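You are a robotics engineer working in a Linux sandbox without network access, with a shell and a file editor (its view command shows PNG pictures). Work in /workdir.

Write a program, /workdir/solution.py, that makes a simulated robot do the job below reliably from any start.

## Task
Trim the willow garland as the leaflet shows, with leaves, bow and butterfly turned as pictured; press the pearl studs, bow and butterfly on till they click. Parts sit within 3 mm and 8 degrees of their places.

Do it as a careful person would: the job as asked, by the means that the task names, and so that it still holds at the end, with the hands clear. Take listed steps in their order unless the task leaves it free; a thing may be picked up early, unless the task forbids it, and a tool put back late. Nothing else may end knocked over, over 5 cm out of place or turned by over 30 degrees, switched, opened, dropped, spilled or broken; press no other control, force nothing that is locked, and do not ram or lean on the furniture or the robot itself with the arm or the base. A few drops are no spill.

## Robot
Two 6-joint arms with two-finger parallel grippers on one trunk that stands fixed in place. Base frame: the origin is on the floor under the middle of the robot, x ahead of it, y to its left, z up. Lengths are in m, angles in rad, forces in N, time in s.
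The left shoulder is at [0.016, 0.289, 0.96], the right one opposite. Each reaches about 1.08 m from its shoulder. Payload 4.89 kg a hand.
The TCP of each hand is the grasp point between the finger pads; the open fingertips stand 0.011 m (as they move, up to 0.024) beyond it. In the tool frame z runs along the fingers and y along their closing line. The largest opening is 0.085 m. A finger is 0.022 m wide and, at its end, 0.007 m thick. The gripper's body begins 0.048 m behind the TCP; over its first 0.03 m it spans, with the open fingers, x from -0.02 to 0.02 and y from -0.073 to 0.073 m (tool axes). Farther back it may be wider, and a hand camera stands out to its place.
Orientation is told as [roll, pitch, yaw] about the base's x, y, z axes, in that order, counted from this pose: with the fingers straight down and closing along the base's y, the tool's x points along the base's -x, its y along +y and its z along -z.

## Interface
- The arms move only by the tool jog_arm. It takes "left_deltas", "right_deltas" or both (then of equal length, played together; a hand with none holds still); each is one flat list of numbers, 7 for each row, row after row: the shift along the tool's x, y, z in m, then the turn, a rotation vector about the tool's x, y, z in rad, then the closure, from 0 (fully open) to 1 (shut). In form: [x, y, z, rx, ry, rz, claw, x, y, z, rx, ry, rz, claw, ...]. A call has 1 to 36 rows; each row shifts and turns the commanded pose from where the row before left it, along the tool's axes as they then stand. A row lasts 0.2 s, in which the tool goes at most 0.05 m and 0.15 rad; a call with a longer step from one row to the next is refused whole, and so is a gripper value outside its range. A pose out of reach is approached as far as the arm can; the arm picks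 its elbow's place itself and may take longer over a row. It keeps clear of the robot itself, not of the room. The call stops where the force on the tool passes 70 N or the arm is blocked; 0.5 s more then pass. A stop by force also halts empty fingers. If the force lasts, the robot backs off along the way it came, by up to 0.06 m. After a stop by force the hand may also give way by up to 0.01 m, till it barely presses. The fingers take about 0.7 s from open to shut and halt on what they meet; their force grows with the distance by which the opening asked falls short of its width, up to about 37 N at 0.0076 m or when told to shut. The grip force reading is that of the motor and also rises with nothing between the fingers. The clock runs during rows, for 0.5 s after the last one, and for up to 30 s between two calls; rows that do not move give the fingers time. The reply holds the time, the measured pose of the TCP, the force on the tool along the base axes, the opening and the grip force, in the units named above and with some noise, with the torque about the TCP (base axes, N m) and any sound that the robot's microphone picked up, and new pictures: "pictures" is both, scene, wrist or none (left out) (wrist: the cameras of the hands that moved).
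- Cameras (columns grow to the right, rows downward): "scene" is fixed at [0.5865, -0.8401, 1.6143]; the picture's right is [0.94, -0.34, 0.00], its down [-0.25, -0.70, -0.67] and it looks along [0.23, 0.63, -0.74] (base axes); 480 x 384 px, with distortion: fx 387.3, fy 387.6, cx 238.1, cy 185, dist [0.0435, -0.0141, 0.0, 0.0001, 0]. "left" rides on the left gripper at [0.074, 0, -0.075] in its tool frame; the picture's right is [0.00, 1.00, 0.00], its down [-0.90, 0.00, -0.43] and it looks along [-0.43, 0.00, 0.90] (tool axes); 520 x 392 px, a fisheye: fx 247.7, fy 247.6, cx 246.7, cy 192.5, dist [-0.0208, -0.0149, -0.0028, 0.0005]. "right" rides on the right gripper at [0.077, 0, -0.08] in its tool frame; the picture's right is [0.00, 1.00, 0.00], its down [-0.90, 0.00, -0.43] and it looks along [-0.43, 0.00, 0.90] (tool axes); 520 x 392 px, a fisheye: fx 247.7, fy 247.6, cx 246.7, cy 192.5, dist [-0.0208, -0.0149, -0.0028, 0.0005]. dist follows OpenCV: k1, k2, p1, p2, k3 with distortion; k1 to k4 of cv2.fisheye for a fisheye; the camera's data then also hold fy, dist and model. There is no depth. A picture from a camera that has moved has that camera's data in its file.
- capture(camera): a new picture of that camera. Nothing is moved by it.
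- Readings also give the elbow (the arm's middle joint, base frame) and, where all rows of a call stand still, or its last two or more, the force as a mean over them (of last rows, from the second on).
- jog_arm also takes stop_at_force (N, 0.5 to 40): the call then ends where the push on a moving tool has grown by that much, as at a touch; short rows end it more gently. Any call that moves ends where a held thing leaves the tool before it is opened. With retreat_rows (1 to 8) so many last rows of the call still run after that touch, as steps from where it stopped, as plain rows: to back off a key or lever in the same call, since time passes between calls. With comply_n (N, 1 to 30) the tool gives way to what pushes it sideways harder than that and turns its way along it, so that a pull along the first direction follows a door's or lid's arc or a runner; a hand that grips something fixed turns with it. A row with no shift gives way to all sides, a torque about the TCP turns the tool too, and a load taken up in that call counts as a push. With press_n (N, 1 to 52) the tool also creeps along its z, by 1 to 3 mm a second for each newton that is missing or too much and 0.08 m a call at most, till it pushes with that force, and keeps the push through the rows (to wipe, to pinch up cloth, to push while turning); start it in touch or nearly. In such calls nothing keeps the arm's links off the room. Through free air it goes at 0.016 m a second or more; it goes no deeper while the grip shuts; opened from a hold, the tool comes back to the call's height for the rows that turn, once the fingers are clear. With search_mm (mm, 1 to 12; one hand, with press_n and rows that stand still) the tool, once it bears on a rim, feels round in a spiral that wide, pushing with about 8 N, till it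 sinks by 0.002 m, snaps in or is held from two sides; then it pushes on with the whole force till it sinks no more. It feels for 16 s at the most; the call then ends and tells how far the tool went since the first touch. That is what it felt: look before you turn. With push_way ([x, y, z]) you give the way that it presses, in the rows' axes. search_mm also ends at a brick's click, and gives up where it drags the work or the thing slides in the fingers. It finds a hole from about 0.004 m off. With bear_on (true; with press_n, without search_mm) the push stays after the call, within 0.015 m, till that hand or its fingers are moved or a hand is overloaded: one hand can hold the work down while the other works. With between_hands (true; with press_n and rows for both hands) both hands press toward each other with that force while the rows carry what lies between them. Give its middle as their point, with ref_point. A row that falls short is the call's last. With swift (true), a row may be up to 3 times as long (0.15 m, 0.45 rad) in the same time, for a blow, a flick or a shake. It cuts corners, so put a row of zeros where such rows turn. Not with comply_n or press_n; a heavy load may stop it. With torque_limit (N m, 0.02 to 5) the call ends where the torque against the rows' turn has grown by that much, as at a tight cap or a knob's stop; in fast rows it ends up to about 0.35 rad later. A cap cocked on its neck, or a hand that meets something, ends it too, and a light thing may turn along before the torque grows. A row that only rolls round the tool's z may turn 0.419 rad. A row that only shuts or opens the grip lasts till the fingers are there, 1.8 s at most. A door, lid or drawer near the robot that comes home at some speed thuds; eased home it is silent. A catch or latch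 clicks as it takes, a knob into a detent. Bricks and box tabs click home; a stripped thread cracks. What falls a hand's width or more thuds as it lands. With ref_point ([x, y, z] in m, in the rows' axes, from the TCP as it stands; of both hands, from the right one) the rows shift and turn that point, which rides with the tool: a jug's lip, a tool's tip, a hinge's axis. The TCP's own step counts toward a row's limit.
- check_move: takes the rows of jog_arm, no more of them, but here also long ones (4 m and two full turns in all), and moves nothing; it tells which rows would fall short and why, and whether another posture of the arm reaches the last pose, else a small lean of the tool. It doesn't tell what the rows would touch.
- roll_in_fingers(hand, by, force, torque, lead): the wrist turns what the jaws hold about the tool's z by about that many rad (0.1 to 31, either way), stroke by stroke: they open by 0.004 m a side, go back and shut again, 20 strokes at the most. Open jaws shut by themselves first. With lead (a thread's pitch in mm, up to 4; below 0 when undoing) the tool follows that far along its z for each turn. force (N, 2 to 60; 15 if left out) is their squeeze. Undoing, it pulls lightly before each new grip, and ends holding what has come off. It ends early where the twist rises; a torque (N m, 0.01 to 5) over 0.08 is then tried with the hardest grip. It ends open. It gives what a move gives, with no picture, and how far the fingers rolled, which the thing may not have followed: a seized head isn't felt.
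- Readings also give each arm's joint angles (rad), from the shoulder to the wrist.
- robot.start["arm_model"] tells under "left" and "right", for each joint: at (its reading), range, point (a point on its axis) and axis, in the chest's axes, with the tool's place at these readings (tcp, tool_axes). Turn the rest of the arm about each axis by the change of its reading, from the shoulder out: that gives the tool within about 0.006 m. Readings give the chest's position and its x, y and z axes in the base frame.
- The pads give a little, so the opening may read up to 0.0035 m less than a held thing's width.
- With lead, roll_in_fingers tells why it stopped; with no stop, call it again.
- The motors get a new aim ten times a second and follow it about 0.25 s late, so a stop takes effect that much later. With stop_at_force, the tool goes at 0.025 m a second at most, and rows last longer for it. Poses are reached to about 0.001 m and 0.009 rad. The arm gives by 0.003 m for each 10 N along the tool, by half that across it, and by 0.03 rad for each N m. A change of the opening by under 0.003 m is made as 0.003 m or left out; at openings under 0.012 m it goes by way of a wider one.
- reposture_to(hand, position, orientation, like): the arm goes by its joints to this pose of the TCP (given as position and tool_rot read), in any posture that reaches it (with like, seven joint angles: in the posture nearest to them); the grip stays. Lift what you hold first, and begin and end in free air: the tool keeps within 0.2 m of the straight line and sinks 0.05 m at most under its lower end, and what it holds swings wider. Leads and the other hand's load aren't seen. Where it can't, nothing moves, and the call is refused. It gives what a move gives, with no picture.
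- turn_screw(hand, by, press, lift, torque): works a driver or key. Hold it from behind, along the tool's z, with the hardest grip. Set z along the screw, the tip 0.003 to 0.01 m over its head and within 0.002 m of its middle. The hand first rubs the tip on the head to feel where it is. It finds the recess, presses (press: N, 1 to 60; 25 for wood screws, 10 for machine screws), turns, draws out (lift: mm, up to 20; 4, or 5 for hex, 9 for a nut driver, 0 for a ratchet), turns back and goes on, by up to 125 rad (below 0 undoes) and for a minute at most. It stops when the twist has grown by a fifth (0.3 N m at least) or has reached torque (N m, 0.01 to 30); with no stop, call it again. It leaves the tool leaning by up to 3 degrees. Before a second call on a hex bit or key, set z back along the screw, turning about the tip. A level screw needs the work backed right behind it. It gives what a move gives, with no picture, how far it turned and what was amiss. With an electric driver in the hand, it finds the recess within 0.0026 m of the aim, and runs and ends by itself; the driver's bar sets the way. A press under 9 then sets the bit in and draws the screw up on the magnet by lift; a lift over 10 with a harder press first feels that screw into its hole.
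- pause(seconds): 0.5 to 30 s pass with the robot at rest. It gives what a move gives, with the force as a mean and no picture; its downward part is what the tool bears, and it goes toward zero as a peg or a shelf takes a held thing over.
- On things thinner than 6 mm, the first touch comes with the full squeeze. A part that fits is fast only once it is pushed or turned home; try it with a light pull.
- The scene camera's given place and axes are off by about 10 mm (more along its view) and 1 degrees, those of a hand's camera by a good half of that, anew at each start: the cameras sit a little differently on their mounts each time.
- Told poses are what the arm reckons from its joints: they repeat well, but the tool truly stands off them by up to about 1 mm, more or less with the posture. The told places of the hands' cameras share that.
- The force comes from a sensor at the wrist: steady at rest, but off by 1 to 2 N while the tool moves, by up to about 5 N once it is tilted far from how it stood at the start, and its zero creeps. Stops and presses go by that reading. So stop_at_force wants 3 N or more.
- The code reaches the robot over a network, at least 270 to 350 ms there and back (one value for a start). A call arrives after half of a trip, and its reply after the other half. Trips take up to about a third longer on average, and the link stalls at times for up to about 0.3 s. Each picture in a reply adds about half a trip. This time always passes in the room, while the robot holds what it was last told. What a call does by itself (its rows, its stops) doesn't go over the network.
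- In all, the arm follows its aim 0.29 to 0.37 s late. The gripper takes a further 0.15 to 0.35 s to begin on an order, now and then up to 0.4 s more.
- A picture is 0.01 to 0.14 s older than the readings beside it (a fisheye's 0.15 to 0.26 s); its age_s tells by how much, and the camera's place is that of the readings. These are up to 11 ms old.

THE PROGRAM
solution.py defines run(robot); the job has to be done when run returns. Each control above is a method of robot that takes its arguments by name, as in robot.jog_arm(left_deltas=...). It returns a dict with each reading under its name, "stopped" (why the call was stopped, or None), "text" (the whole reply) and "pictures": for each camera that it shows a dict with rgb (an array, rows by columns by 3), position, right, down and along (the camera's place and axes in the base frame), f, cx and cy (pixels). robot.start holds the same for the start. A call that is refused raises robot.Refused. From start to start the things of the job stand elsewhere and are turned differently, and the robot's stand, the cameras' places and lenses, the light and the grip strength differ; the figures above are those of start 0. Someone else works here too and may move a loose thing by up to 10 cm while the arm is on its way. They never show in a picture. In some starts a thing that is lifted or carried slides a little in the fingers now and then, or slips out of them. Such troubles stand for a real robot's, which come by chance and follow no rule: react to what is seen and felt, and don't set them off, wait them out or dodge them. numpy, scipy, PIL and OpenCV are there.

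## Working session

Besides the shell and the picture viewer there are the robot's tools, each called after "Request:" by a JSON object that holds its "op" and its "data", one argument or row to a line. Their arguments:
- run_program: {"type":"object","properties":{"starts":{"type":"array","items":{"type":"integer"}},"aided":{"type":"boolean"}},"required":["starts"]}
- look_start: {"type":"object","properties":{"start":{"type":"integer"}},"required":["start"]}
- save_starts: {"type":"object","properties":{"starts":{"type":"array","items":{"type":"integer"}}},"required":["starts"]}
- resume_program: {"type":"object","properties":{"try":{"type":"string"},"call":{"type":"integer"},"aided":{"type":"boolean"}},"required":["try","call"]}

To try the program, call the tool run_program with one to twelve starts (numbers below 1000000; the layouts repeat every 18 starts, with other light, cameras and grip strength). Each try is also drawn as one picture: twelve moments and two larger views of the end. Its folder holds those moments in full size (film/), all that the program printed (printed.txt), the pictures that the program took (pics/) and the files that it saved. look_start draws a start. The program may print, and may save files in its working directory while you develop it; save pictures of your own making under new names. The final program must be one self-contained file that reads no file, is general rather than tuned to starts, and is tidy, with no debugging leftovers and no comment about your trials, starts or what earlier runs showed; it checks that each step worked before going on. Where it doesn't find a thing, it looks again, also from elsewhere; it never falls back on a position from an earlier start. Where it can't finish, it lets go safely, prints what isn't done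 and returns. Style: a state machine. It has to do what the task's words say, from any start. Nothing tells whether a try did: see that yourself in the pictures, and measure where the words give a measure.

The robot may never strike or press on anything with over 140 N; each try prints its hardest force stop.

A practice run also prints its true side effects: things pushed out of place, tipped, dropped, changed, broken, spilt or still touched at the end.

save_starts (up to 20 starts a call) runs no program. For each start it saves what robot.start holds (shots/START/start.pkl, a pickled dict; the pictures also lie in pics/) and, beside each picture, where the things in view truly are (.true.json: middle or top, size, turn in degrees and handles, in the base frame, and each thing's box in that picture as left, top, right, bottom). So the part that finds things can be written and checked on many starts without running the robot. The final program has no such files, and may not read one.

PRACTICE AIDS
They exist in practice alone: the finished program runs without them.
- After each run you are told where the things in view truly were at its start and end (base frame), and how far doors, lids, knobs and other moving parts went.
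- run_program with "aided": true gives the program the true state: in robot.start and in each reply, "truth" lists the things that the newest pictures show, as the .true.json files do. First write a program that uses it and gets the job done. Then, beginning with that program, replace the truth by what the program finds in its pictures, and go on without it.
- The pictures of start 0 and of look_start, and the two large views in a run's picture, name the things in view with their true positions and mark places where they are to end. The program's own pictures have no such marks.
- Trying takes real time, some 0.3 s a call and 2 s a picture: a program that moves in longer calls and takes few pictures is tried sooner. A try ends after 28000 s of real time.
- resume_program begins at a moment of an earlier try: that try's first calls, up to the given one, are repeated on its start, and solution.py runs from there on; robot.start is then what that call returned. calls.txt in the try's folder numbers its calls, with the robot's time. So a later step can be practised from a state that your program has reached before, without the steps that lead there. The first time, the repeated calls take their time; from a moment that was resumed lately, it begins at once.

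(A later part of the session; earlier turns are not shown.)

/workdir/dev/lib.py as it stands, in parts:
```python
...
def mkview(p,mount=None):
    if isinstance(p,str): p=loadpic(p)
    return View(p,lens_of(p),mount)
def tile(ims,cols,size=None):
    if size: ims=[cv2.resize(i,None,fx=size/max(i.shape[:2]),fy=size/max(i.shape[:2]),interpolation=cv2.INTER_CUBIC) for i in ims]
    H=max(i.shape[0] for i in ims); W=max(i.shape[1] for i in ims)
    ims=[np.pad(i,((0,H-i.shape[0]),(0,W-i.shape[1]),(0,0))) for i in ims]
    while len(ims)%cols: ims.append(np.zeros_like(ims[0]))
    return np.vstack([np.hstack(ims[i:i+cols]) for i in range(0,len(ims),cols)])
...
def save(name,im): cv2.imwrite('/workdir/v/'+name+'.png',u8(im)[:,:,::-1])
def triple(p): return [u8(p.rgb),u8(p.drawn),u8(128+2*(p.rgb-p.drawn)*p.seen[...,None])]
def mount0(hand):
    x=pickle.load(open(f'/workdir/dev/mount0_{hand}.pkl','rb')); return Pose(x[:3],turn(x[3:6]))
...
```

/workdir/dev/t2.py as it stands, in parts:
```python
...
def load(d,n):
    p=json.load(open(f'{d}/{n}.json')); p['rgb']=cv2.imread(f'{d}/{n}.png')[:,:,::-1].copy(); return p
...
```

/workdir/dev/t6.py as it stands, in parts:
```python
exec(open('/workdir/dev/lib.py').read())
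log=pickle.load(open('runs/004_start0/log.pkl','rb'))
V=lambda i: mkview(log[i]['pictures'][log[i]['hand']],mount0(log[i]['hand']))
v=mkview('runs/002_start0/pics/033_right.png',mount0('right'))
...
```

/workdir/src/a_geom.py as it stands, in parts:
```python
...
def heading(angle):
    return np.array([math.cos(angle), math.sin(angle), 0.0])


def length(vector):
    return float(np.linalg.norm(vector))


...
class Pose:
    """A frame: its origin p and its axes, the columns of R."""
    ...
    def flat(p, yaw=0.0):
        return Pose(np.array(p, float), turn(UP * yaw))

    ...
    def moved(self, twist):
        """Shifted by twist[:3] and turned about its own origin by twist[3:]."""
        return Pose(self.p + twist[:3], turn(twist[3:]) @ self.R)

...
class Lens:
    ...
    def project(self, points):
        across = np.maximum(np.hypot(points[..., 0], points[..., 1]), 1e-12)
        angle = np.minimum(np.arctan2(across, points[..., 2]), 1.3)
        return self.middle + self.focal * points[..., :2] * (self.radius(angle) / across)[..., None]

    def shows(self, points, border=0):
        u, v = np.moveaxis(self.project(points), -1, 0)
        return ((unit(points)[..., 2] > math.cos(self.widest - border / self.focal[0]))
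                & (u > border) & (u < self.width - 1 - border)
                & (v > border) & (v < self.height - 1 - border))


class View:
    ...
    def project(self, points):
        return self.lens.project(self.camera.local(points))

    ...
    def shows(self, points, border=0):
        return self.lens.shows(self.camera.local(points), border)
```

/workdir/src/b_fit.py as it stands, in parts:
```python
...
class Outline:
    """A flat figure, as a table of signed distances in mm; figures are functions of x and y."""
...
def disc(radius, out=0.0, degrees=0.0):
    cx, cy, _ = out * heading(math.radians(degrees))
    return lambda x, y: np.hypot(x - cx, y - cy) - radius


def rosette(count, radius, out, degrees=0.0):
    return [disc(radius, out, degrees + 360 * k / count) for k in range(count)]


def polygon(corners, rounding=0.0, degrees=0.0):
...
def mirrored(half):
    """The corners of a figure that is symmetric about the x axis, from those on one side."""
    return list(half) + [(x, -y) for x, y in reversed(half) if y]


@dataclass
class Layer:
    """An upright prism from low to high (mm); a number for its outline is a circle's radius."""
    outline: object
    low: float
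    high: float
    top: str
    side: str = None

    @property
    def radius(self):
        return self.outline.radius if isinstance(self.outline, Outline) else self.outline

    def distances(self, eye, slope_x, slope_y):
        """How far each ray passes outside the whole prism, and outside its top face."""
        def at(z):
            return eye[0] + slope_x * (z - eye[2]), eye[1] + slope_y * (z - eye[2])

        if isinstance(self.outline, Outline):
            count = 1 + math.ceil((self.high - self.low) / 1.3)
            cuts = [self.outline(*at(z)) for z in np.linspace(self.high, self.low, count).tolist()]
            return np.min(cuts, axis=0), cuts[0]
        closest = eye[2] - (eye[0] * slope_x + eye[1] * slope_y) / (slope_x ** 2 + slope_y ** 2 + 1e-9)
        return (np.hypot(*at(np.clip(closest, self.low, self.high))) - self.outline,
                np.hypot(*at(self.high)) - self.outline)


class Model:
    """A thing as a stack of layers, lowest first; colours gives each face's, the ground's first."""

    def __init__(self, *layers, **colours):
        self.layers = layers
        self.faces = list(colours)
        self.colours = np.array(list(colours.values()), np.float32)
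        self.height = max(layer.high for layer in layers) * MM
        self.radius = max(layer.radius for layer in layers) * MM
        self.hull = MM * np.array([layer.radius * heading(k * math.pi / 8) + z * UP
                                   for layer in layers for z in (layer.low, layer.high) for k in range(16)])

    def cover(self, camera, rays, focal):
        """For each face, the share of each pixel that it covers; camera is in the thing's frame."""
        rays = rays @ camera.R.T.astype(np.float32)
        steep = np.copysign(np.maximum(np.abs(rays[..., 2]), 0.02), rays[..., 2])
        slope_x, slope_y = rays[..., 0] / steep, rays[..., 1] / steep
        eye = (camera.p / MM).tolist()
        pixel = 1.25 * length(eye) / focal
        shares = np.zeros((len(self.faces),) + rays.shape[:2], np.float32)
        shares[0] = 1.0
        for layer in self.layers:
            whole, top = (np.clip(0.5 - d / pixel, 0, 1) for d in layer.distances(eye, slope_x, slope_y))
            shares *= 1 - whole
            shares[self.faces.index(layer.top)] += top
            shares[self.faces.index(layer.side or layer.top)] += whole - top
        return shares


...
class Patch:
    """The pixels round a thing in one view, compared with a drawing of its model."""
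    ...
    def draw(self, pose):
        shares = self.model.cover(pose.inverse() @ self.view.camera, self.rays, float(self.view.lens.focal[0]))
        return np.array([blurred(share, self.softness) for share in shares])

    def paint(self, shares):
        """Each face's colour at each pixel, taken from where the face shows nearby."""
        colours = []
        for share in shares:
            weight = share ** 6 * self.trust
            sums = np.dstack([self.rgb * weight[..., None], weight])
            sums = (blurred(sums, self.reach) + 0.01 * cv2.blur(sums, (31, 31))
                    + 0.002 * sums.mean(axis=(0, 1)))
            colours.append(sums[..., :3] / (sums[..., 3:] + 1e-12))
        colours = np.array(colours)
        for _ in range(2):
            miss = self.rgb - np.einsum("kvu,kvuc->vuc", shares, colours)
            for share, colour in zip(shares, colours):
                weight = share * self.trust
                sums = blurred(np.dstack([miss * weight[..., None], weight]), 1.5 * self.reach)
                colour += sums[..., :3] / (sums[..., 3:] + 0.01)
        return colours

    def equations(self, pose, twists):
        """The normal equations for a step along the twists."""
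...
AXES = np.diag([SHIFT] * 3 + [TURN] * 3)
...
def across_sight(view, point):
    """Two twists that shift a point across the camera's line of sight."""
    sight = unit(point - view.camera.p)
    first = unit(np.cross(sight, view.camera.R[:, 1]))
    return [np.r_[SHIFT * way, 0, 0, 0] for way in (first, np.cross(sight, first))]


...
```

View /workdir/v/a.png

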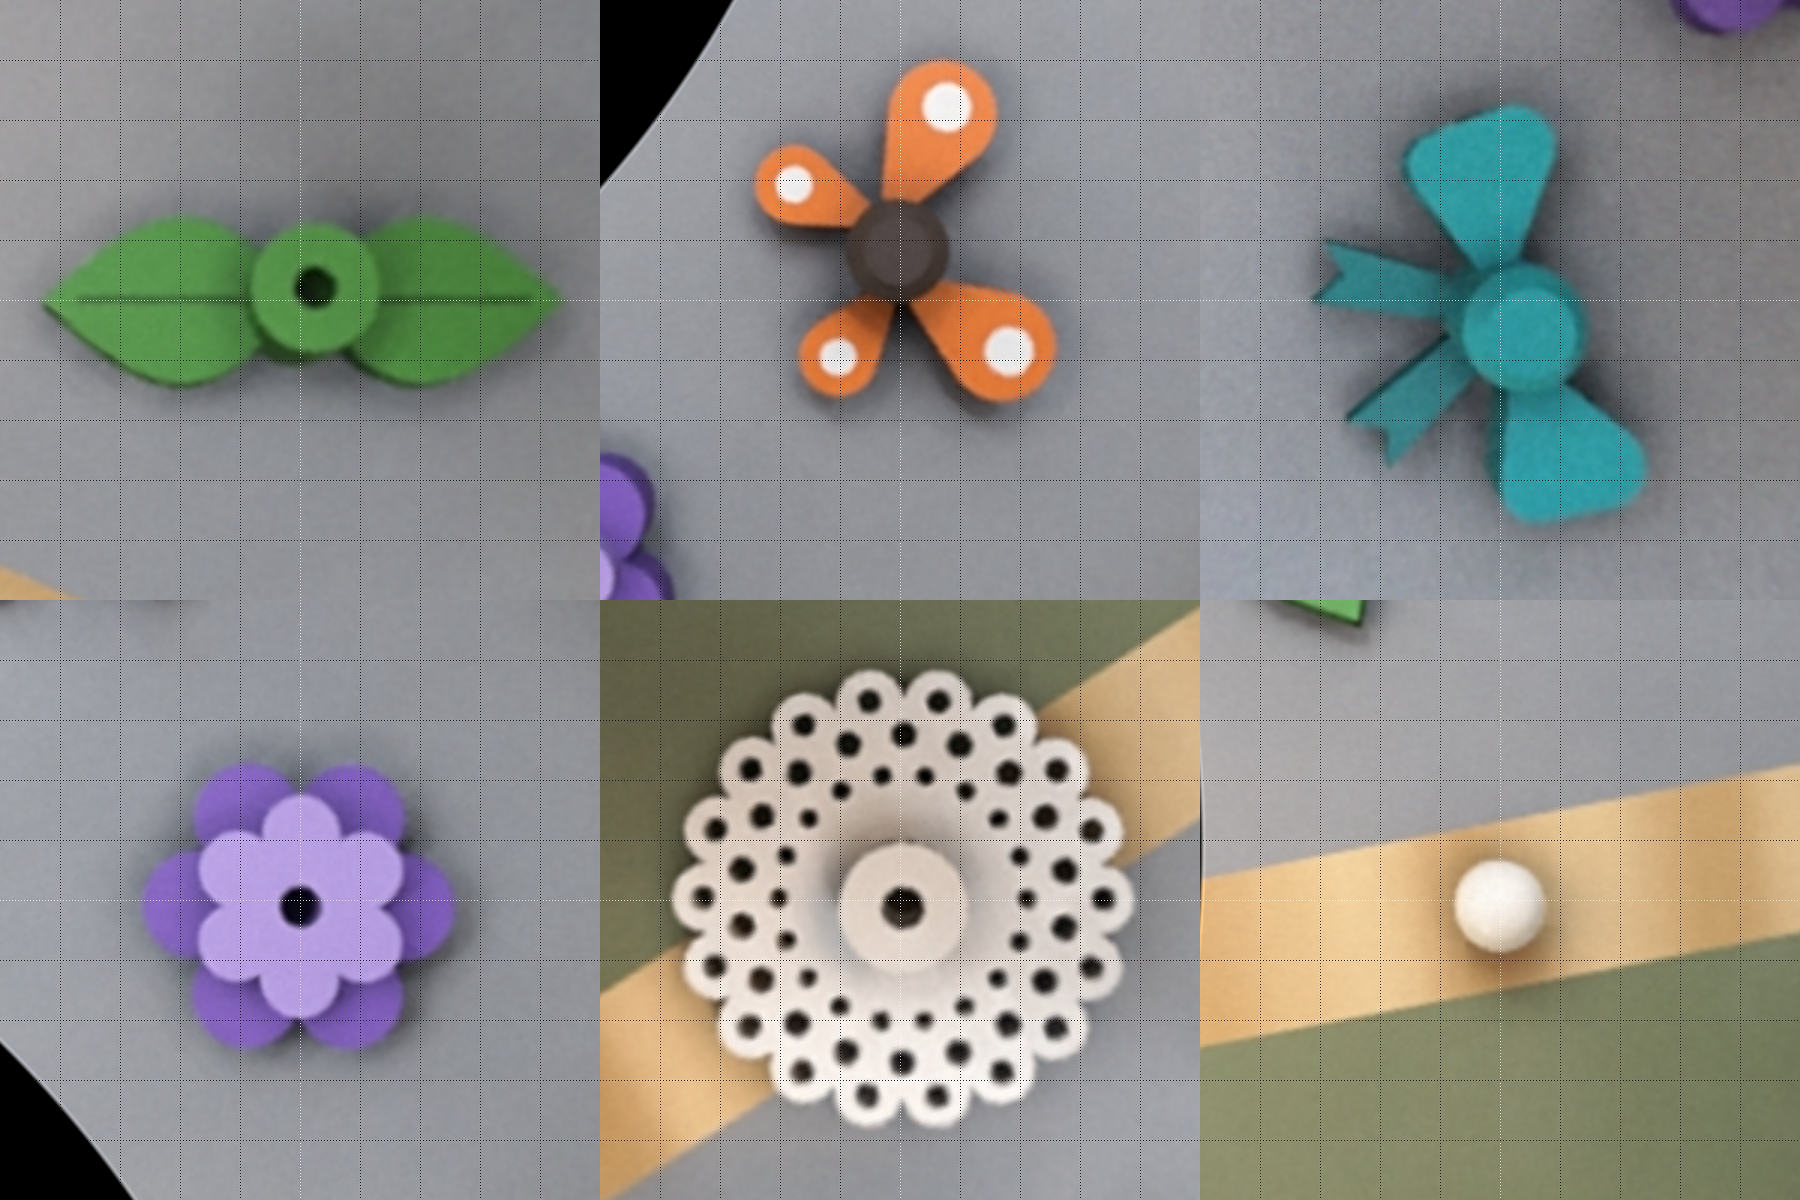

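```bash
cd /workdir; cat > dev/geo.py <<'EOF'
exec(open('/workdir/dev/lib.py').read())
import functools
log=pickle.load(open('runs/004_start0/log.pkl','rb'))
V=lambda i: mkview(log[i]['pictures'][log[i]['hand']],mount0(log[i]['hand']))
P=lambda n: mkview(f'runs/002_start0/pics/{n}.png',mount0(n[4:]))
r=math.radians
def geofit(name,build,par,items,iters=9,free=None):
    keys=list(free or par); par=dict(par); items=[list(i) for i in items]
    m=build(**par)
    for it in items: it[1]=fit([it[0]],m,it[1],across_sight(it[0],it[1].p)+[AXES[5]],slack=[100,100,20],blurs=(2.5,1,0))[0]
    for n in range(iters):
        m=build(**par); ms=[build(**{**par,k:par[k]+0.1}) for k in keys]
        H=np.eye(len(keys))*0.3; g=np.zeros(len(keys)); pts=[]
        for it in items:
            v,pose=it; tw=across_sight(v,pose.p)+[AXES[5]]
            pose,(pt,)=fit([v],m,pose,tw,slack=[100,100,20],blurs=(0,)); it[1]=pose; pts.append(pt)
            sh=pt.draw(pose); col=pt.paint(sh); miss=pt.rgb-np.einsum('kvu,kvuc->vuc',sh,col); pt.col=col; pt.shares=sh
            J=[np.einsum('kvu,kvuc->vuc',pt.draw(pose.moved(t))-sh,col).ravel() for t in tw]
            for mm in ms:
                pt.model=mm; J.append(np.einsum('kvu,kvuc->vuc',pt.draw(pose)-sh,col).ravel())
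            pt.model=m; J=np.array(J); W=J*np.repeat(pt.trust.ravel(),3)/pt.noise
            A=W@J.T; b=W@miss.ravel(); A[:3,:3]+=np.eye(3)*1e-3; S=A[3:,:3]@np.linalg.inv(A[:3,:3])
            H+=A[3:,3:]-S@A[:3,3:]; g+=b[3:]-S@b[:3]
        d=np.clip(np.linalg.solve(H,g)*0.13,-0.7,0.7)
        for k,dd in zip(keys,d): par[k]+=float(dd)
    print(name,{k:round(v,2) for k,v in par.items()},'last',np.abs(d).max().round(2))
    for it in items[:6]: print('   ',it[1].p*1000,round(math.degrees(it[1].yaw),1))
    cols={f:tuple(int(c) for c in sum((p.col[k]*p.shares[k][...,None]**3).sum((0,1)) for p in pts)/sum((p.shares[k]**3).sum() for p in pts)) for k,f in enumerate(m.faces)}
    print('   ',cols)
    return [im for p in pts[:3] for im in triple(p)]
def M(*layers):
    names=['ground']+list(dict.fromkeys(n for l in layers for n in (l.side,l.top) if n))
    return Model(*layers,**{n:(0,0,0) for n in names})
def cached(f): return functools.lru_cache(64)(f)
def vis(views,pose,vmax=240): return [(v,pose) for v in views if v.shows(pose.p,30) and v.project(pose.p)[1]<vmax]
Z=0.74
if __name__=='__main__':
    ims=[]
    ring=Pose.flat([0.7932,-0.0955,0.774],r(12.95))
    rv=[V(10),V(11),P('022_right'),P('024_right'),P('027_right'),P('019_right'),P('031_right'),P('014_right')]
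    seat=lambda k: ring@Pose.flat(0.1046*heading(k*math.pi/4))
    near=lambda ks: [(v,p) for k in ks for v,p in vis(rv,seat(k)) if length(v.camera.p-p.p)<0.17]
    ims+=geofit('peg',lambda R,t,r1,h1,r2,h2:M(Layer(R,-t,0,'disc','rim'),Layer(r1,0,h1,'tip','shaft'),Layer(r2,h1,h2,'tip','shaft')),dict(R=12,t=4,r1=2.75,h1=21,r2=2.2,h2=28.5),near([5,6,3,7,2,1]))
    st=lambda R,t,r1,h1:M(Layer(R,-t,0,'disc','rim'),Layer(r1,0,h1,'tip','shaft'))
    ims+=geofit('teal',st,dict(R=12,t=4,r1=5,h1=7),near([4]))
    ims+=geofit('orange',st,dict(R=12,t=4,r1=4,h1=7),vis(rv,seat(0),260)+vis([V(i) for i in range(10)],seat(0)))
    fo=cached(lambda a,b,d: Outline(disc(b),*rosette(6,a,b,d)))
    ims+=geofit('flower',lambda a,b,c,d,h1,h2,ho:M(Layer(fo(a,b,0),0,h1,'petal','edge'),Layer(fo(c,d,30),h1,h2,'heart','wall'),Layer(ho,h2,h2,'hole')),dict(a=9,b=17,c=6.3,d=11.8,h1=5,h2=10,ho=3.2),
        vis([V(18),V(19),V(20),P('031_right'),P('038_right')],Pose.flat([0.847,-0.431,Z],r(-43)))+vis([V(10),P('022_right'),P('024_right'),P('027_right')],Pose.flat([0.772,-0.139,Z],r(-70))))
    ims+=geofit('pearl',lambda R,h,r1,r2,r3,H:M(Layer(R,0,h,'shell'),Layer(r1,h,h+(H-h)*0.45,'shell'),Layer(r2,h,h+(H-h)*.8,'shell'),Layer(r3,h,H,'shell')),dict(R=7.5,h=11.5,r1=6.7,r2=5,r3=2.5,H=18),
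        vis([V(21),V(22),V(23),P('036_right')],Pose.flat([0.785,-0.5645,Z]))+vis([P('047_left')],Pose.flat([0.858,0.164,Z])))
    save('a',tile(ims,9,180))
EOF
time python3 dev/geo.py
```

```text
peg {'R': 11.92, 't': 6.51, 'r1': 2.95, 'h1': 21.28, 'r2': 2.16, 'h2': 29.06} last 0.03
    [ 738.072 -184.293  774.257] 13.0
    [ 737.668 -184.1    773.936] 13.0
    [ 737.999 -184.573  773.969] 13.0
    [ 737.655 -184.103  773.891] 12.9
    [ 817.568 -197.747  773.76 ] 13.0
    [704.628 -40.029 774.039] 12.9
    {'ground': (106, 90, 78), 'rim': (111, 81, 50), 'disc': (192, 155, 110), 'shaft': (136, 101, 62), 'tip': (205, 171, 126)}
teal {'R': 11.88, 't': 6.46, 'r1': 5.01, 'h1': 8.4} last 0.03
    [ 691.703 -118.92   774.122] 12.9
    [ 691.27  -119.086  773.988] 12.9
    [ 691.064 -119.093  773.958] 13.0
    [ 691.256 -119.193  773.937] 12.9
    {'ground': (90, 77, 69), 'rim': (29, 97, 90), 'disc': (50, 139, 138), 'shaft': (137, 113, 76), 'tip': (212, 176, 128)}
orange {'R': 11.77, 't': 6.17, 'r1': 3.83, 'h1': 8.19} last 0.06
    [895.238 -72.625 773.529] 13.0
    [894.997 -72.682 773.184] 12.9
    [895.309 -72.17  774.079] 12.9
    [895.88  -71.853 774.518] 13.0
    [895.096 -72.342 773.934] 13.0
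    [894.966 -72.324 773.77 ] 13.0
    {'ground': (116, 100, 90), 'rim': (173, 84, 34), 'disc': (229, 123, 58), 'shaft': (147, 94, 51), 'tip': (207, 164, 109)}
flower {'a': 8.97, 'b': 16.94, 'c': 6.28, 'd': 11.72, 'h1': 6.41, 'h2': 9.96, 'ho': 3.21} last 0.01
    [ 846.074 -430.495  739.908] -43.6
    [ 846.71  -430.719  739.595] -43.6
    [ 845.897 -430.677  740.197] -43.7
    [ 845.96  -430.712  739.449] -43.7
    [ 846.252 -430.905  740.159] -43.7
    [ 771.987 -139.413  739.819] -70.1
    {'ground': (136, 136, 140), 'edge': (66, 49, 60), 'petal': (155, 122, 140), 'wall': (88, 68, 79), 'heart': (205, 183, 196), 'hole': (45, 32, 36)}
pearl {'R': 7.35, 'h': 11.26, 'r1': 6.95, 'r2': 4.64, 'r3': 2.19, 'H': 17.81} last 0.02
    [ 784.897 -564.986  740.029] 0.0
    [ 785.02  -565.306  740.104] 0.0
    [ 784.539 -566.914  736.795] 0.0
    [ 784.028 -564.688  739.503] -0.0
    {'ground': (176, 149, 111), 'shell': (190, 175, 157)}
real	0m9.467s
user	0m9.237s
sys	0m0.350s
```

View /workdir/v/a.png

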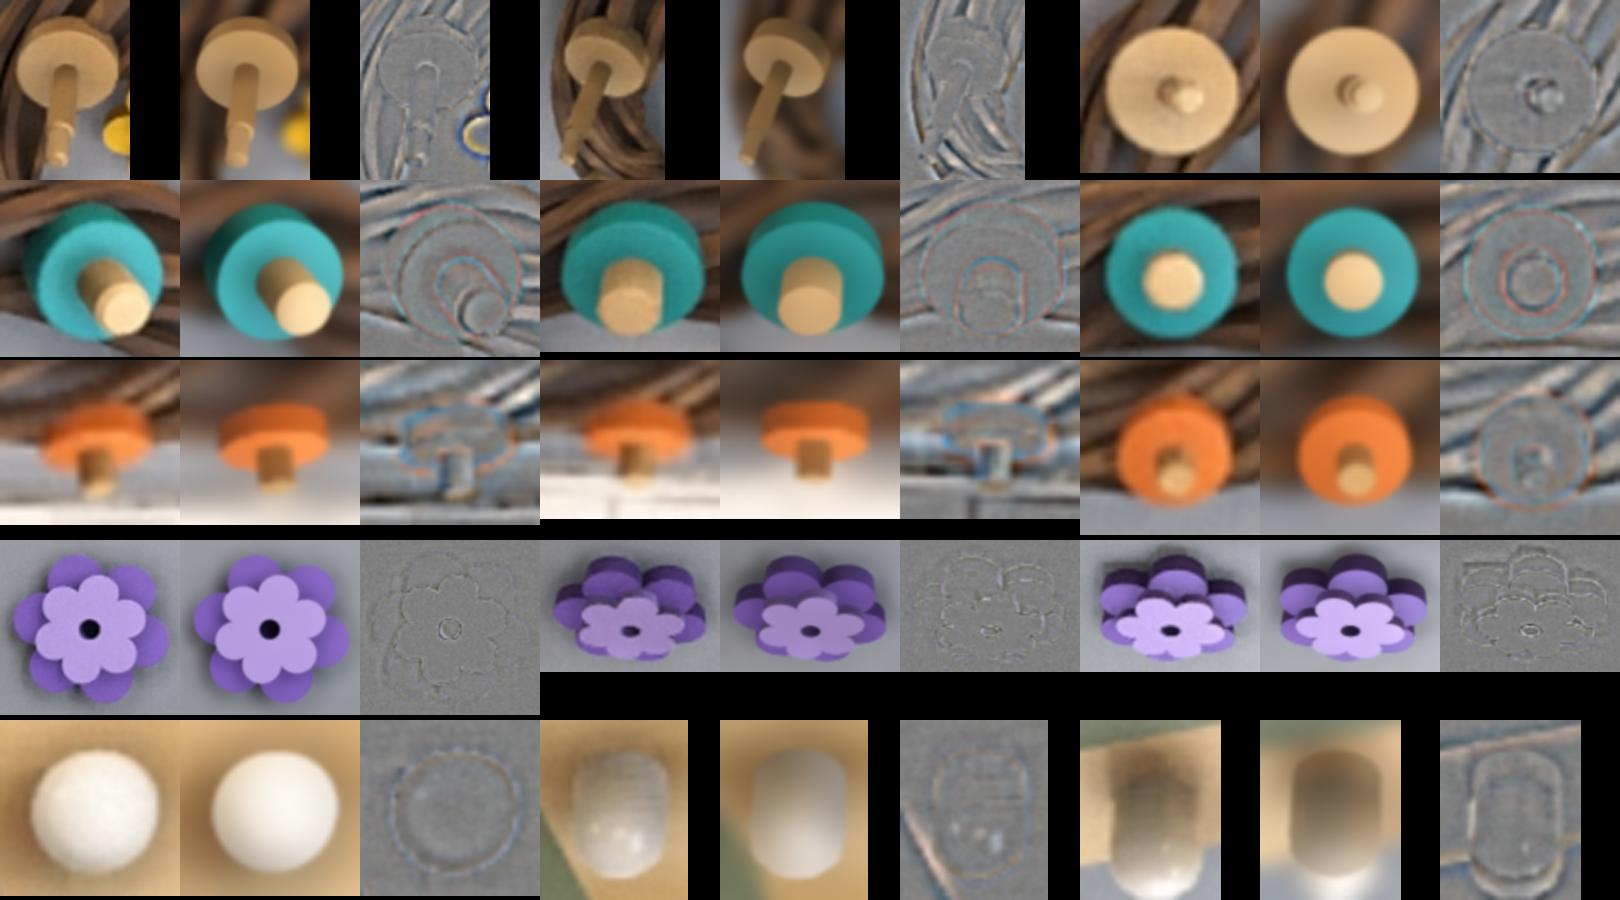

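```bash
cd /workdir; cat > dev/geo2.py <<'EOF'
__name__='x'
exec(open('/workdir/dev/geo.py').read())
ims=[]
def drop(radius,out,root,degrees):
    a=math.asin((radius-root)/out); c,s=math.cos(a),math.sin(a)
    return [disc(radius,out,degrees),polygon(mirrored([(-root*s,root*c),(out-radius*s,radius*c)]),0,degrees)]
lo=cached(lambda *w: Outline(*[polygon(mirrored(list(zip((5,10,14.5,19.5,25,31,37),w[:7]))+[(w[7],0)]),0,d) for d in (0,180)]))
ims+=geofit('leaf',lambda w0,w1,w2,w3,w4,w5,w6,L,t,R,H,ho:M(Layer(lo(w0,w1,w2,w3,w4,w5,w6,L),0,t,'blade','edge'),Layer(R,0,H,'hub','wall'),Layer(ho,H,H,'hole')),
   dict(w0=3,w1=10,w2=12.8,w3=13.8,w4=12.8,w5=10,w6=5.5,L=43,t=3,R=10,H=11,ho=3.2),
   vis([P('033_right'),P('022_right')],Pose.flat([0.712,-0.310,Z],r(-56)))+vis([V(i) for i in (12,13,14,15,17,18)],Pose.flat([0.719,-0.365,Z],r(-57)),200))
fr=cached(lambda a,b: Outline(disc(b),*rosette(18,a,b)))
ey=cached(lambda a,b,c,d,e,f: Outline(*rosette(18,a,b),*rosette(18,c,d,10),*rosette(18,e,f)))
ims+=geofit('frill',lambda a,b,e1,o1,e2,o2,e3,o3,t,R,H,ho:M(Layer(fr(a,b),0,t,'lace','edge'),Layer(ey(e1,o1,e2,o2,e3,o3),t,t,'eye'),Layer(R,t,H,'hub','wall'),Layer(ho,H,H,'hole')),
   dict(a=5.3,b=32.5,e1=2,o1=32.8,e2=2.1,o2=26.8,e3=1.5,o3=20.3,t=3,R=10,H=11,ho=3.2),
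   vis([V(24),V(25),V(26),P('038_right')],Pose.flat([0.955,-0.534,Z],r(158)))+vis([V(40),V(41)],Pose.flat([0.666,0.257,Z],r(-70))))
wi=cached(lambda a,b,c,d,e,f,g,h: Outline(*[q for s in (1,-1) for q in drop(a,b,c,s*d)+drop(e,f,g,s*h)]))
sp=cached(lambda a,b,d,e,f,h: Outline(*[q for s in (1,-1) for q in (disc(a,b,s*d),disc(e,f,s*h))]))
ims+=geofit('fly',lambda a,b,c,d,e,f,g,h,s1,o1,s2,o2,z0,t,R,H1,R2,H:M(Layer(R,0,t,'body','wall'),Layer(wi(a,b,c,d,e,f,g,h),z0,t,'wing','edge'),Layer(sp(s1,o1,d,s2,o2,h),t,t,'spot'),Layer(R,t,H1,'body','wall'),Layer(R2,H1,H,'body')),
   dict(a=9.2,b=23.6,c=0.3,d=57,e=6.7,f=20,g=0.3,h=133,s1=4.2,o1=25,s2=3.1,o2=20.7,z0=1,t=8,R=8,H1=18,R2=5.5,H=20),
   vis([V(15),V(16),V(17),P('031_right'),V(12),V(14),V(18)],Pose.flat([0.867,-0.3477,Z],r(50))),iters=14)
lp=cached(lambda a,b,c,d: Outline(*[polygon(mirrored([(a,0),(b,c)]),d,s*90) for s in (1,-1)]))
ta=cached(lambda a,b,c,d,e: Outline(*[polygon(mirrored([(5,a),(b,c),(d,0)]),0,s*e) for s in (1,-1)]))
ims+=geofit('bow',lambda a,b,c,d,ta_,tb,tc,td,te,t,z0,h,R,H1,R2,H:M(Layer(ta(ta_,tb,tc,td,te),0,t,'tail','edge'),Layer(R,0,h,'knot','edge'),Layer(lp(a,b,c,d),z0,h,'loop','edge'),Layer(R,h,H1,'knot','wall'),Layer(R2,H1,H,'knot')),
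   dict(a=14,b=28,c=7,d=6,ta_=3,tb=33,tc=5,td=29,te=24,t=4,z0=1,h=11,R=10,H1=17,R2=7,H=19),
   vis([V(36),V(37),V(38),V(39),P('056_left')],Pose.flat([0.7852,0.2225,Z],r(194.5))),iters=14)
save('a',tile(ims,9,200))
EOF
time python3 dev/geo2.py
```

```text
leaf {'w0': 5.51, 'w1': 10.3, 'w2': 12.75, 'w3': 13.77, 'w4': 12.82, 'w5': 9.77, 'w6': 5.18, 'L': 42.97, 't': 4.61, 'R': 10.05, 'H': 10.78, 'ho': 3.28} last 0.01
    [ 711.425 -310.336  739.79 ] -56.0
    [ 711.344 -309.945  740.049] -55.8
    [ 718.343 -365.319  740.083] -56.9
    [ 717.949 -365.021  739.689] -57.0
    [ 718.234 -365.35   740.772] -56.9
    {'ground': (148, 148, 151), 'edge': (40, 63, 34), 'blade': (92, 150, 81), 'wall': (48, 81, 40), 'hub': (98, 160, 88), 'hole': (15, 37, 11)}
frill {'a': 5.51, 'b': 32.5, 'e1': 1.92, 'o1': 32.95, 'e2': 2.09, 'o2': 26.96, 'e3': 1.54, 'o3': 20.46, 't': 3.69, 'R': 9.98, 'H': 10.62, 'ho': 3.21} last 0.06
    [ 954.918 -534.638  739.997] 157.8
    [ 954.334 -534.363  739.878] 157.8
    [ 954.453 -534.668  739.956] 157.8
    [ 954.491 -534.592  739.73 ] 157.8
    [666.3   256.453 739.847] -70.0
    [666.225 256.19  739.607] -70.1
    {'ground': (136, 133, 122), 'edge': (98, 96, 96), 'lace': (215, 210, 207), 'eye': (55, 52, 49), 'wall': (141, 138, 136), 'hub': (220, 213, 209), 'hole': (48, 44, 41)}
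fly {'a': 9.02, 'b': 23.53, 'c': 2.79, 'd': 56.27, 'e': 6.5, 'f': 20.19, 'g': -1.04, 'h': 132.92, 's1': 4.07, 'o1': 24.99, 's2': 3.07, 'o2': 20.16, 'z0': 2.62, 't': 9.73, 'R': 7.78, 'H1': 20.07, 'R2': 5.31, 'H': 22.7} last 0.24
    [ 866.637 -347.563  739.994] 49.3
    [ 865.595 -348.041  738.291] 48.5
    [ 866.499 -348.572  738.75 ] 49.7
    [ 865.629 -347.243  739.29 ] 49.0
    [ 866.226 -348.39   739.447] 49.5
    {'ground': (142, 143, 148), 'wall': (45, 32, 28), 'body': (74, 64, 60), 'edge': (91, 45, 23), 'wing': (212, 121, 69), 'spot': (241, 233, 229)}
bow {'a': 14.64, 'b': 27.5, 'c': 5.43, 'd': 6.45, 'ta_': 3.23, 'tb': 34.74, 'tc': 5.49, 'td': 29.8, 'te': 26.97, 't': 4.5, 'z0': 0.28, 'h': 10.62, 'R': 9.47, 'H1': 15.96, 'R2': 6.88, 'H': 19.35} last 0.03
    [786.657 222.321 740.42 ] -164.2
    [786.351 220.967 740.365] -164.0
    [786.482 222.596 740.741] -163.8
    [786.895 221.551 739.444] -164.3
    [786.15  221.265 740.381] -164.1
    {'ground': (115, 118, 124), 'edge': (16, 54, 55), 'tail': (42, 103, 108), 'knot': (40, 125, 131), 'loop': (41, 131, 138), 'wall': (20, 70, 71)}
real	1m1.974s
user	1m20.141s
sys	0m3.082s
```

View /workdir/v/a.png

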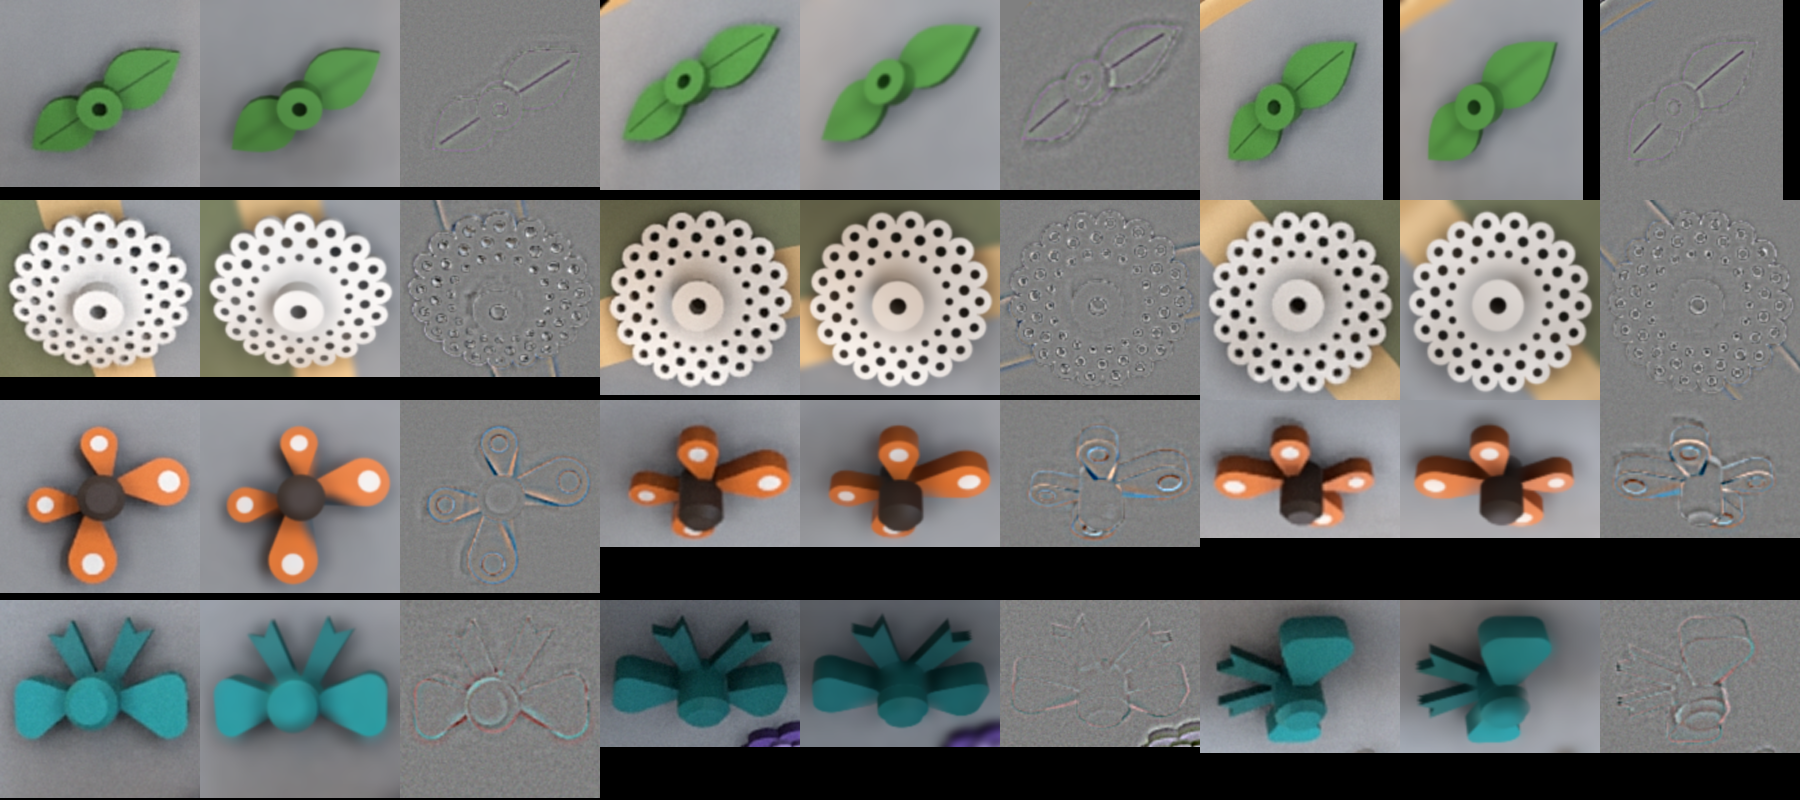

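```bash
cd /workdir; python3 - <<'EOF'
s=open('src/b_fit.py').read()
old=s[s.index('@dataclass\nclass Layer'):s.index('class Model:')]
new='''@dataclass
class Layer:
    """A prism from low to high (mm); a number for its outline is a circle's radius.

    top and side name its faces; its top may rise by slope for each mm along x and y.
    """
    outline: object
    low: float
    high: float
    top: str
    side: str = None
    slope: tuple = None

    @property
    def radius(self):
        return self.outline.radius if isinstance(self.outline, Outline) else self.outline

    def distances(self, eye, run_x, run_y):
        """How far each ray passes outside the whole prism, and outside its top face."""
        def at(z):
            if self.slope:
                a, b = self.slope
                z = eye[2] + (z - eye[2] + a * eye[0] + b * eye[1]) / (1 - a * run_x - b * run_y)
            return eye[0] + run_x * (z - eye[2]), eye[1] + run_y * (z - eye[2])

        if isinstance(self.outline, Outline):
            count = 1 + math.ceil((self.high - self.low) / 1.3)
            cuts = [self.outline(*at(z)) for z in np.linspace(self.high, self.low, count).tolist()]
            return np.min(cuts, axis=0), cuts[0]
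        closest = eye[2] - (eye[0] * run_x + eye[1] * run_y) / (run_x ** 2 + run_y ** 2 + 1e-9)
        return (np.hypot(*at(np.clip(closest, self.low, self.high))) - self.outline,
                np.hypot(*at(self.high)) - self.outline)


'''
s=s.replace(old,new).replace('slope_x','run_x').replace('slope_y','run_y')
open('src/b_fit.py','w').write(s)
EOF
cat > dev/geo3.py <<'EOF'
__name__='x'
exec(open('/workdir/dev/geo.py').read())
ims=[]
def drop(radius,out,root,degrees):
    a=math.asin((radius-root)/(out-7)); c,s=math.cos(a),math.sin(a)
    return [disc(radius,out,degrees),polygon(mirrored([(7-root*s,root*c),(out-radius*s,radius*c)]),0,degrees)]
wi=cached(lambda a,b,c,d: Outline(*drop(a,b,c,d)))
sp=cached(lambda a,b,d: Outline(disc(a,b,d)))
def fly(a,b,c,d,e,f,g,h,s1,o1,s2,o2,z0,t,z2,t2,k1,k2,q1,q2,R,H1,R2,H):
    L=[Layer(R,0,t,'body','wall')]
    for s in (1,-1):
        for (A,B,C,D,S,O,Z0,T,K,Q) in ((a,b,c,d,s1,o1,z0,t,k1,q1),(e,f,g,h,s2,o2,z2,t2,k2,q2)):
            sl=(Q*0.05,s*K*0.05); off=-(sl[0]*B*math.cos(r(D))+sl[1]*B*math.sin(r(s*D)))
            L+=[Layer(wi(A,B,C,s*D),Z0+off,T+off,'wing','edge',sl),Layer(sp(S,O,s*D),T+off+.2,T+off+.2,'spot',None,sl)]
    return M(*L,Layer(R,9,H1,'body','wall'),Layer(R2,H1,H,'body'))
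ims+=geofit('fly',fly,
   dict(a=9.0,b=23.6,c=3,d=57,e=6.5,f=20,g=2.3,h=133,s1=4.1,o1=25,s2=3.1,o2=20.3,z0=2,t=10,z2=2,t2=9,k1=2,k2=2,q1=0,q2=0,R=8,H1=20,R2=5.5,H=22.5),
   vis([V(15),V(16),V(17),P('031_right'),V(12),V(14),V(18)],Pose.flat([0.8665,-0.3477,Z],r(49.3))),iters=14)
lp=cached(lambda a,b,c,d,w,s: Outline(polygon(mirrored([(a,w),(b,c)]),d,s*90)))
ta=cached(lambda a,b,c,d,e: Outline(*[polygon(mirrored([(5,a),(b,c),(d,0)]),0,s*e) for s in (1,-1)]))
ims+=geofit('bow',lambda a,b,c,d,ta_,tb,tc,td,te,t,z0,h,k,R,H1,R2,H:M(Layer(ta(ta_,tb,tc,td,te),0,t,'tail','edge'),Layer(R,0,h,'knot','wall'),*[Layer(lp(a,b,c,d,0,s),z0-k*1.25,h-k*1.25,'loop','edge',(0,s*k*0.05)) for s in (1,-1)],Layer(R,h-1,H1,'knot','wall'),Layer(R2,H1,H,'knot')),
   dict(a=14,b=27.5,c=5.4,d=6.4,ta_=3.2,tb=34.7,tc=5.5,td=29.8,te=27,t=4.5,z0=1,h=11,k=1,R=9.5,H1=16,R2=7,H=19.4),
   vis([V(36),V(37),V(38),V(39),P('056_left')],Pose.flat([0.7865,0.222,Z],r(196))),iters=12)
save('a',tile(ims,6,290))
EOF
time python3 dev/geo3.py
```

```text
fly {'a': 8.86, 'b': 23.29, 'c': 4.42, 'd': 56.5, 'e': 6.43, 'f': 19.85, 'g': 1.37, 'h': 132.65, 's1': 4.01, 'o1': 24.68, 's2': 3.04, 'o2': 19.95, 'z0': 3.92, 't': 11.39, 'z2': 4.21, 't2': 10.56, 'k1': 0.33, 'k2': -0.56, 'q1': 0.44, 'q2': 1.48, 'R': 7.65, 'H1': 21.4, 'R2': 4.98, 'H': 24.09} last 0.1
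    [ 866.577 -347.598  740.   ] 49.3
    [ 864.631 -348.026  737.734] 49.2
    [ 866.453 -349.254  737.878] 49.2
    [ 865.05  -346.912  739.175] 49.3
    [ 865.962 -349.002  739.154] 49.3
    {'ground': (142, 143, 148), 'wall': (47, 33, 28), 'body': (74, 64, 60), 'edge': (92, 44, 22), 'wing': (214, 121, 69), 'spot': (241, 232, 229)}
bow {'a': 15.6, 'b': 27.57, 'c': 5.45, 'd': 6.44, 'ta_': 3.22, 'tb': 34.76, 'tc': 5.53, 'td': 29.78, 'te': 27.12, 't': 4.55, 'z0': 0.32, 'h': 10.73, 'k': 0.84, 'R': 9.47, 'H1': 16.04, 'R2': 7.05, 'H': 19.45} last 0.04
    [786.627 222.267 739.985] -164.1
    [786.878 221.154 739.899] -164.2
    [786.665 222.036 740.07 ] -163.4
    [786.85  221.424 739.423] -164.6
    [786.241 221.278 739.848] -164.1
    {'ground': (114, 117, 124), 'edge': (17, 53, 54), 'tail': (42, 103, 108), 'wall': (17, 64, 66), 'knot': (40, 125, 131), 'loop': (41, 132, 139)}
real	0m38.145s
user	0m50.188s
sys	0m0.510s
```

View /workdir/v/a.png

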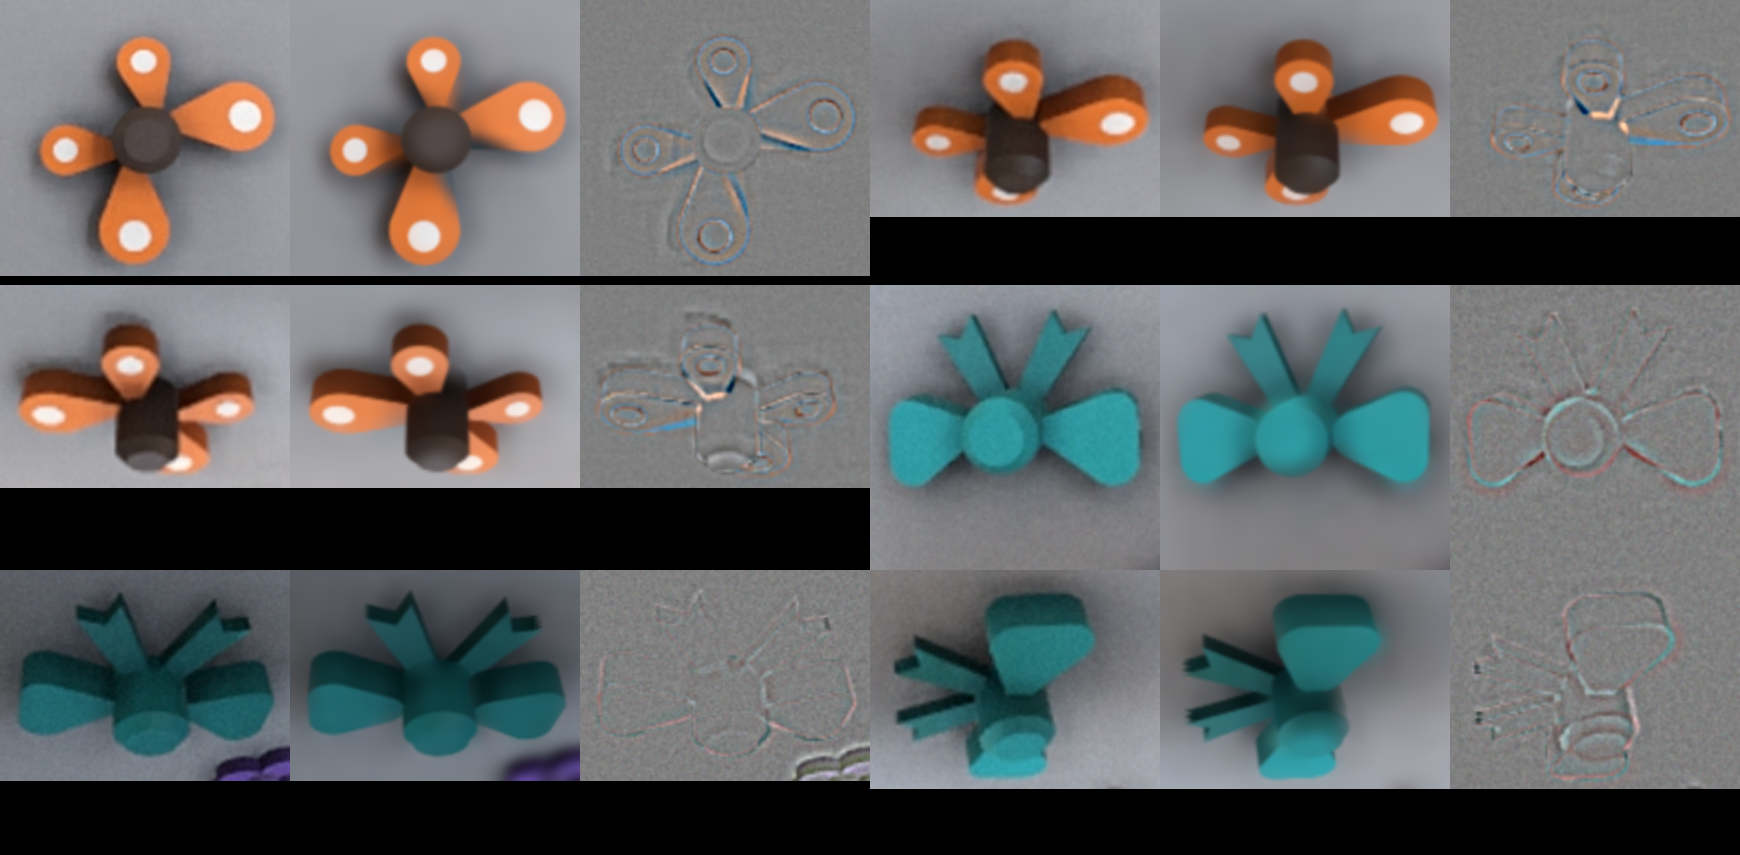

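```bash
cd /workdir; python3 - <<'EOF'
s=open('src/b_fit.py').read()
s=s.replace('''    """A prism from low to high (mm); a number for its outline is a circle's radius.

    top and side name its faces; its top may rise by slope for each mm along x and y.
    """
''','''    """An upright prism from low to high (mm), with named faces; a number as outline is a circle's radius."""
''').replace('''    slope: tuple = None
''','').replace('''            if self.slope:
                a, b = self.slope
                z = eye[2] + (z - eye[2] + a * eye[0] + b * eye[1]) / (1 - a * run_x - b * run_y)
''','')
open('src/b_fit.py','w').write(s)
EOF
cat > dev/geo3.py <<'EOF'
__name__='x'
exec(open('/workdir/dev/geo.py').read())
def geofit2(name,build,par,views,pose,iters=12):
    keys=list(par); par=dict(par); n=len(keys); offs=[np.zeros(2) for v in views]; tws=[np.array(across_sight(v,pose.p)) for v in views]
    sh3=[AXES[0],AXES[1],AXES[5]]
    for it in range(iters):
        m=build(**par); ms=[build(**{**par,k:par[k]+0.1}) for k in keys]
        N=n+3+2*len(views); H=np.eye(N)*0.02; g=np.zeros(N); pts=[]
        for j,v in enumerate(views):
            ps=pose.moved(offs[j]@tws[j]); pt=Patch(v,m,ps,0); pt.equations(ps,tws[j]); pts.append(pt)
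            sh=pt.draw(ps); col=pt.paint(sh); miss=pt.rgb-np.einsum('kvu,kvuc->vuc',sh,col); J=[]
            for mm in ms:
                pt.model=mm; J.append(np.einsum('kvu,kvuc->vuc',pt.draw(ps)-sh,col).ravel())
            pt.model=m
            J+=[np.einsum('kvu,kvuc->vuc',pt.draw(ps.moved(t))-sh,col).ravel() for t in sh3+list(tws[j])]
            J=np.array(J); W=J*np.repeat(pt.trust.ravel(),3)/pt.noise*0.05
            ix=np.r_[np.arange(n+3),n+3+2*j,n+4+2*j]; H[np.ix_(ix,ix)]+=W@J.T; g[ix]+=W@miss.ravel()
            o=ix[-2:]; H[o,o]+=1.0; g[o]-=1.0*offs[j]
        d=np.clip(np.linalg.solve(H,g)*1.3,-7,7)
        for k,dd in zip(keys,d): par[k]+=float(dd)*0.1
        pose=pose.moved(d[n:n+3]@np.array(sh3))
        for j in range(len(views)): offs[j]+=d[n+3+2*j:n+5+2*j]
    print(name,{k:round(v,2) for k,v in par.items()},'last',np.abs(d).max().round(2),pose.p,np.array(offs).ravel()*0.1)
    return [im for p in pts[:3] for im in triple(p)]
ims=[]
def drop(radius,out,root,degrees):
    a=math.asin((radius-root)/(out-7)); c,s=math.cos(a),math.sin(a)
    return [disc(radius,out,degrees),polygon(mirrored([(7-root*s,root*c),(out-radius*s,radius*c)]),0,degrees)]
wi=cached(lambda a,b,c,d,e,f,g,h: Outline(*[q for s in (1,-1) for q in drop(a,b,c,s*d)+drop(e,f,g,s*h)]))
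sp=cached(lambda a,b,d,e,f,h: Outline(*[q for s in (1,-1) for q in (disc(a,b,s*d),disc(e,f,s*h))]))
ims+=geofit2('fly',lambda a,b,c,d,e,f,g,h,s1,o1,s2,o2,z0,t,R,H1,R2,H:M(Layer(R,0,t,'body','wall'),Layer(wi(a,b,c,d,e,f,g,h),z0,t,'wing','edge'),Layer(sp(s1,o1,d,s2,o2,h),t+.3,t+.3,'spot'),Layer(R,t,H1,'body','wall'),Layer(R2,H1,H,'body')),
   dict(a=9.0,b=23.6,c=2.3,d=56.5,e=6.5,f=20.2,g=2.3,h=133,s1=4.1,o1=25,s2=3.1,o2=20.2,z0=1,t=8,R=8,H1=18.5,R2=5.5,H=21),
   [V(15),V(16),V(17),P('031_right'),V(12),V(14),V(18)][:4],Pose.flat([0.8666,-0.3477,Z],r(49.3)))
lp=cached(lambda a,w,b,c,d: Outline(*[q for s in (1,-1) for q in (polygon(mirrored([(b-5,0),(b,c)]),d,s*90),polygon(mirrored([(a,w),(b-d*0.5,c+d*0.866)]),0,s*90))]))
ta=cached(lambda a,b,c,d,e: Outline(*[polygon(mirrored([(5,a),(b,c),(d,0)]),0,s*e) for s in (1,-1)]))
ims+=geofit2('bow',lambda w,b,c,d,ta_,tb,tc,td,te,t,z0,h,R,H1,R2,H:M(Layer(ta(ta_,tb,tc,td,te),0,t,'tail','edge'),Layer(R,0,h,'knot','wall'),Layer(lp(8,w,b,c,d),z0,h,'loop','edge'),Layer(R,h,H1,'knot','wall'),Layer(R2,H1,H,'knot')),
   dict(w=2.7,b=27.5,c=5.4,d=6.4,ta_=3.2,tb=34.7,tc=5.5,td=29.8,te=27,t=4.5,z0=.3,h=10.6,R=9.5,H1=16,R2=7,H=19.4),
   [V(36),V(37),V(38),V(39),P('056_left')],Pose.flat([0.7866,0.2218,Z],r(196)))
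save('a',tile(ims,9,200))
EOF
time python3 dev/geo3.py
```

```text
fly {'a': 9.11, 'b': 23.61, 'c': 4.71, 'd': 56.94, 'e': 6.58, 'f': 20.6, 'g': 0.98, 'h': 133.46, 's1': 4.12, 'o1': 25.07, 's2': 3.11, 'o2': 20.61, 'z0': 0.7, 't': 7.7, 'R': 7.8, 'H1': 18.13, 'R2': 5.34, 'H': 20.8} last 1.14 [ 0.867 -0.347  0.74 ] [ 0.18   0.006  0.589  0.512 -0.073  0.225  0.181  0.453]
bow {'w': 4.09, 'b': 27.58, 'c': 5.48, 'd': 6.54, 'ta_': 3.4, 'tb': 35.04, 'tc': 5.54, 'td': 30.17, 'te': 26.83, 't': 4.41, 'z0': 0.01, 'h': 10.39, 'R': 9.61, 'H1': 15.79, 'R2': 6.94, 'H': 19.23} last 0.59 [0.787 0.222 0.74 ] [-0.391  0.163  0.392  0.042  0.077 -0.163 -0.119  0.348  0.35   0.513]
real	0m21.475s
user	0m30.292s
sys	0m0.528s
```

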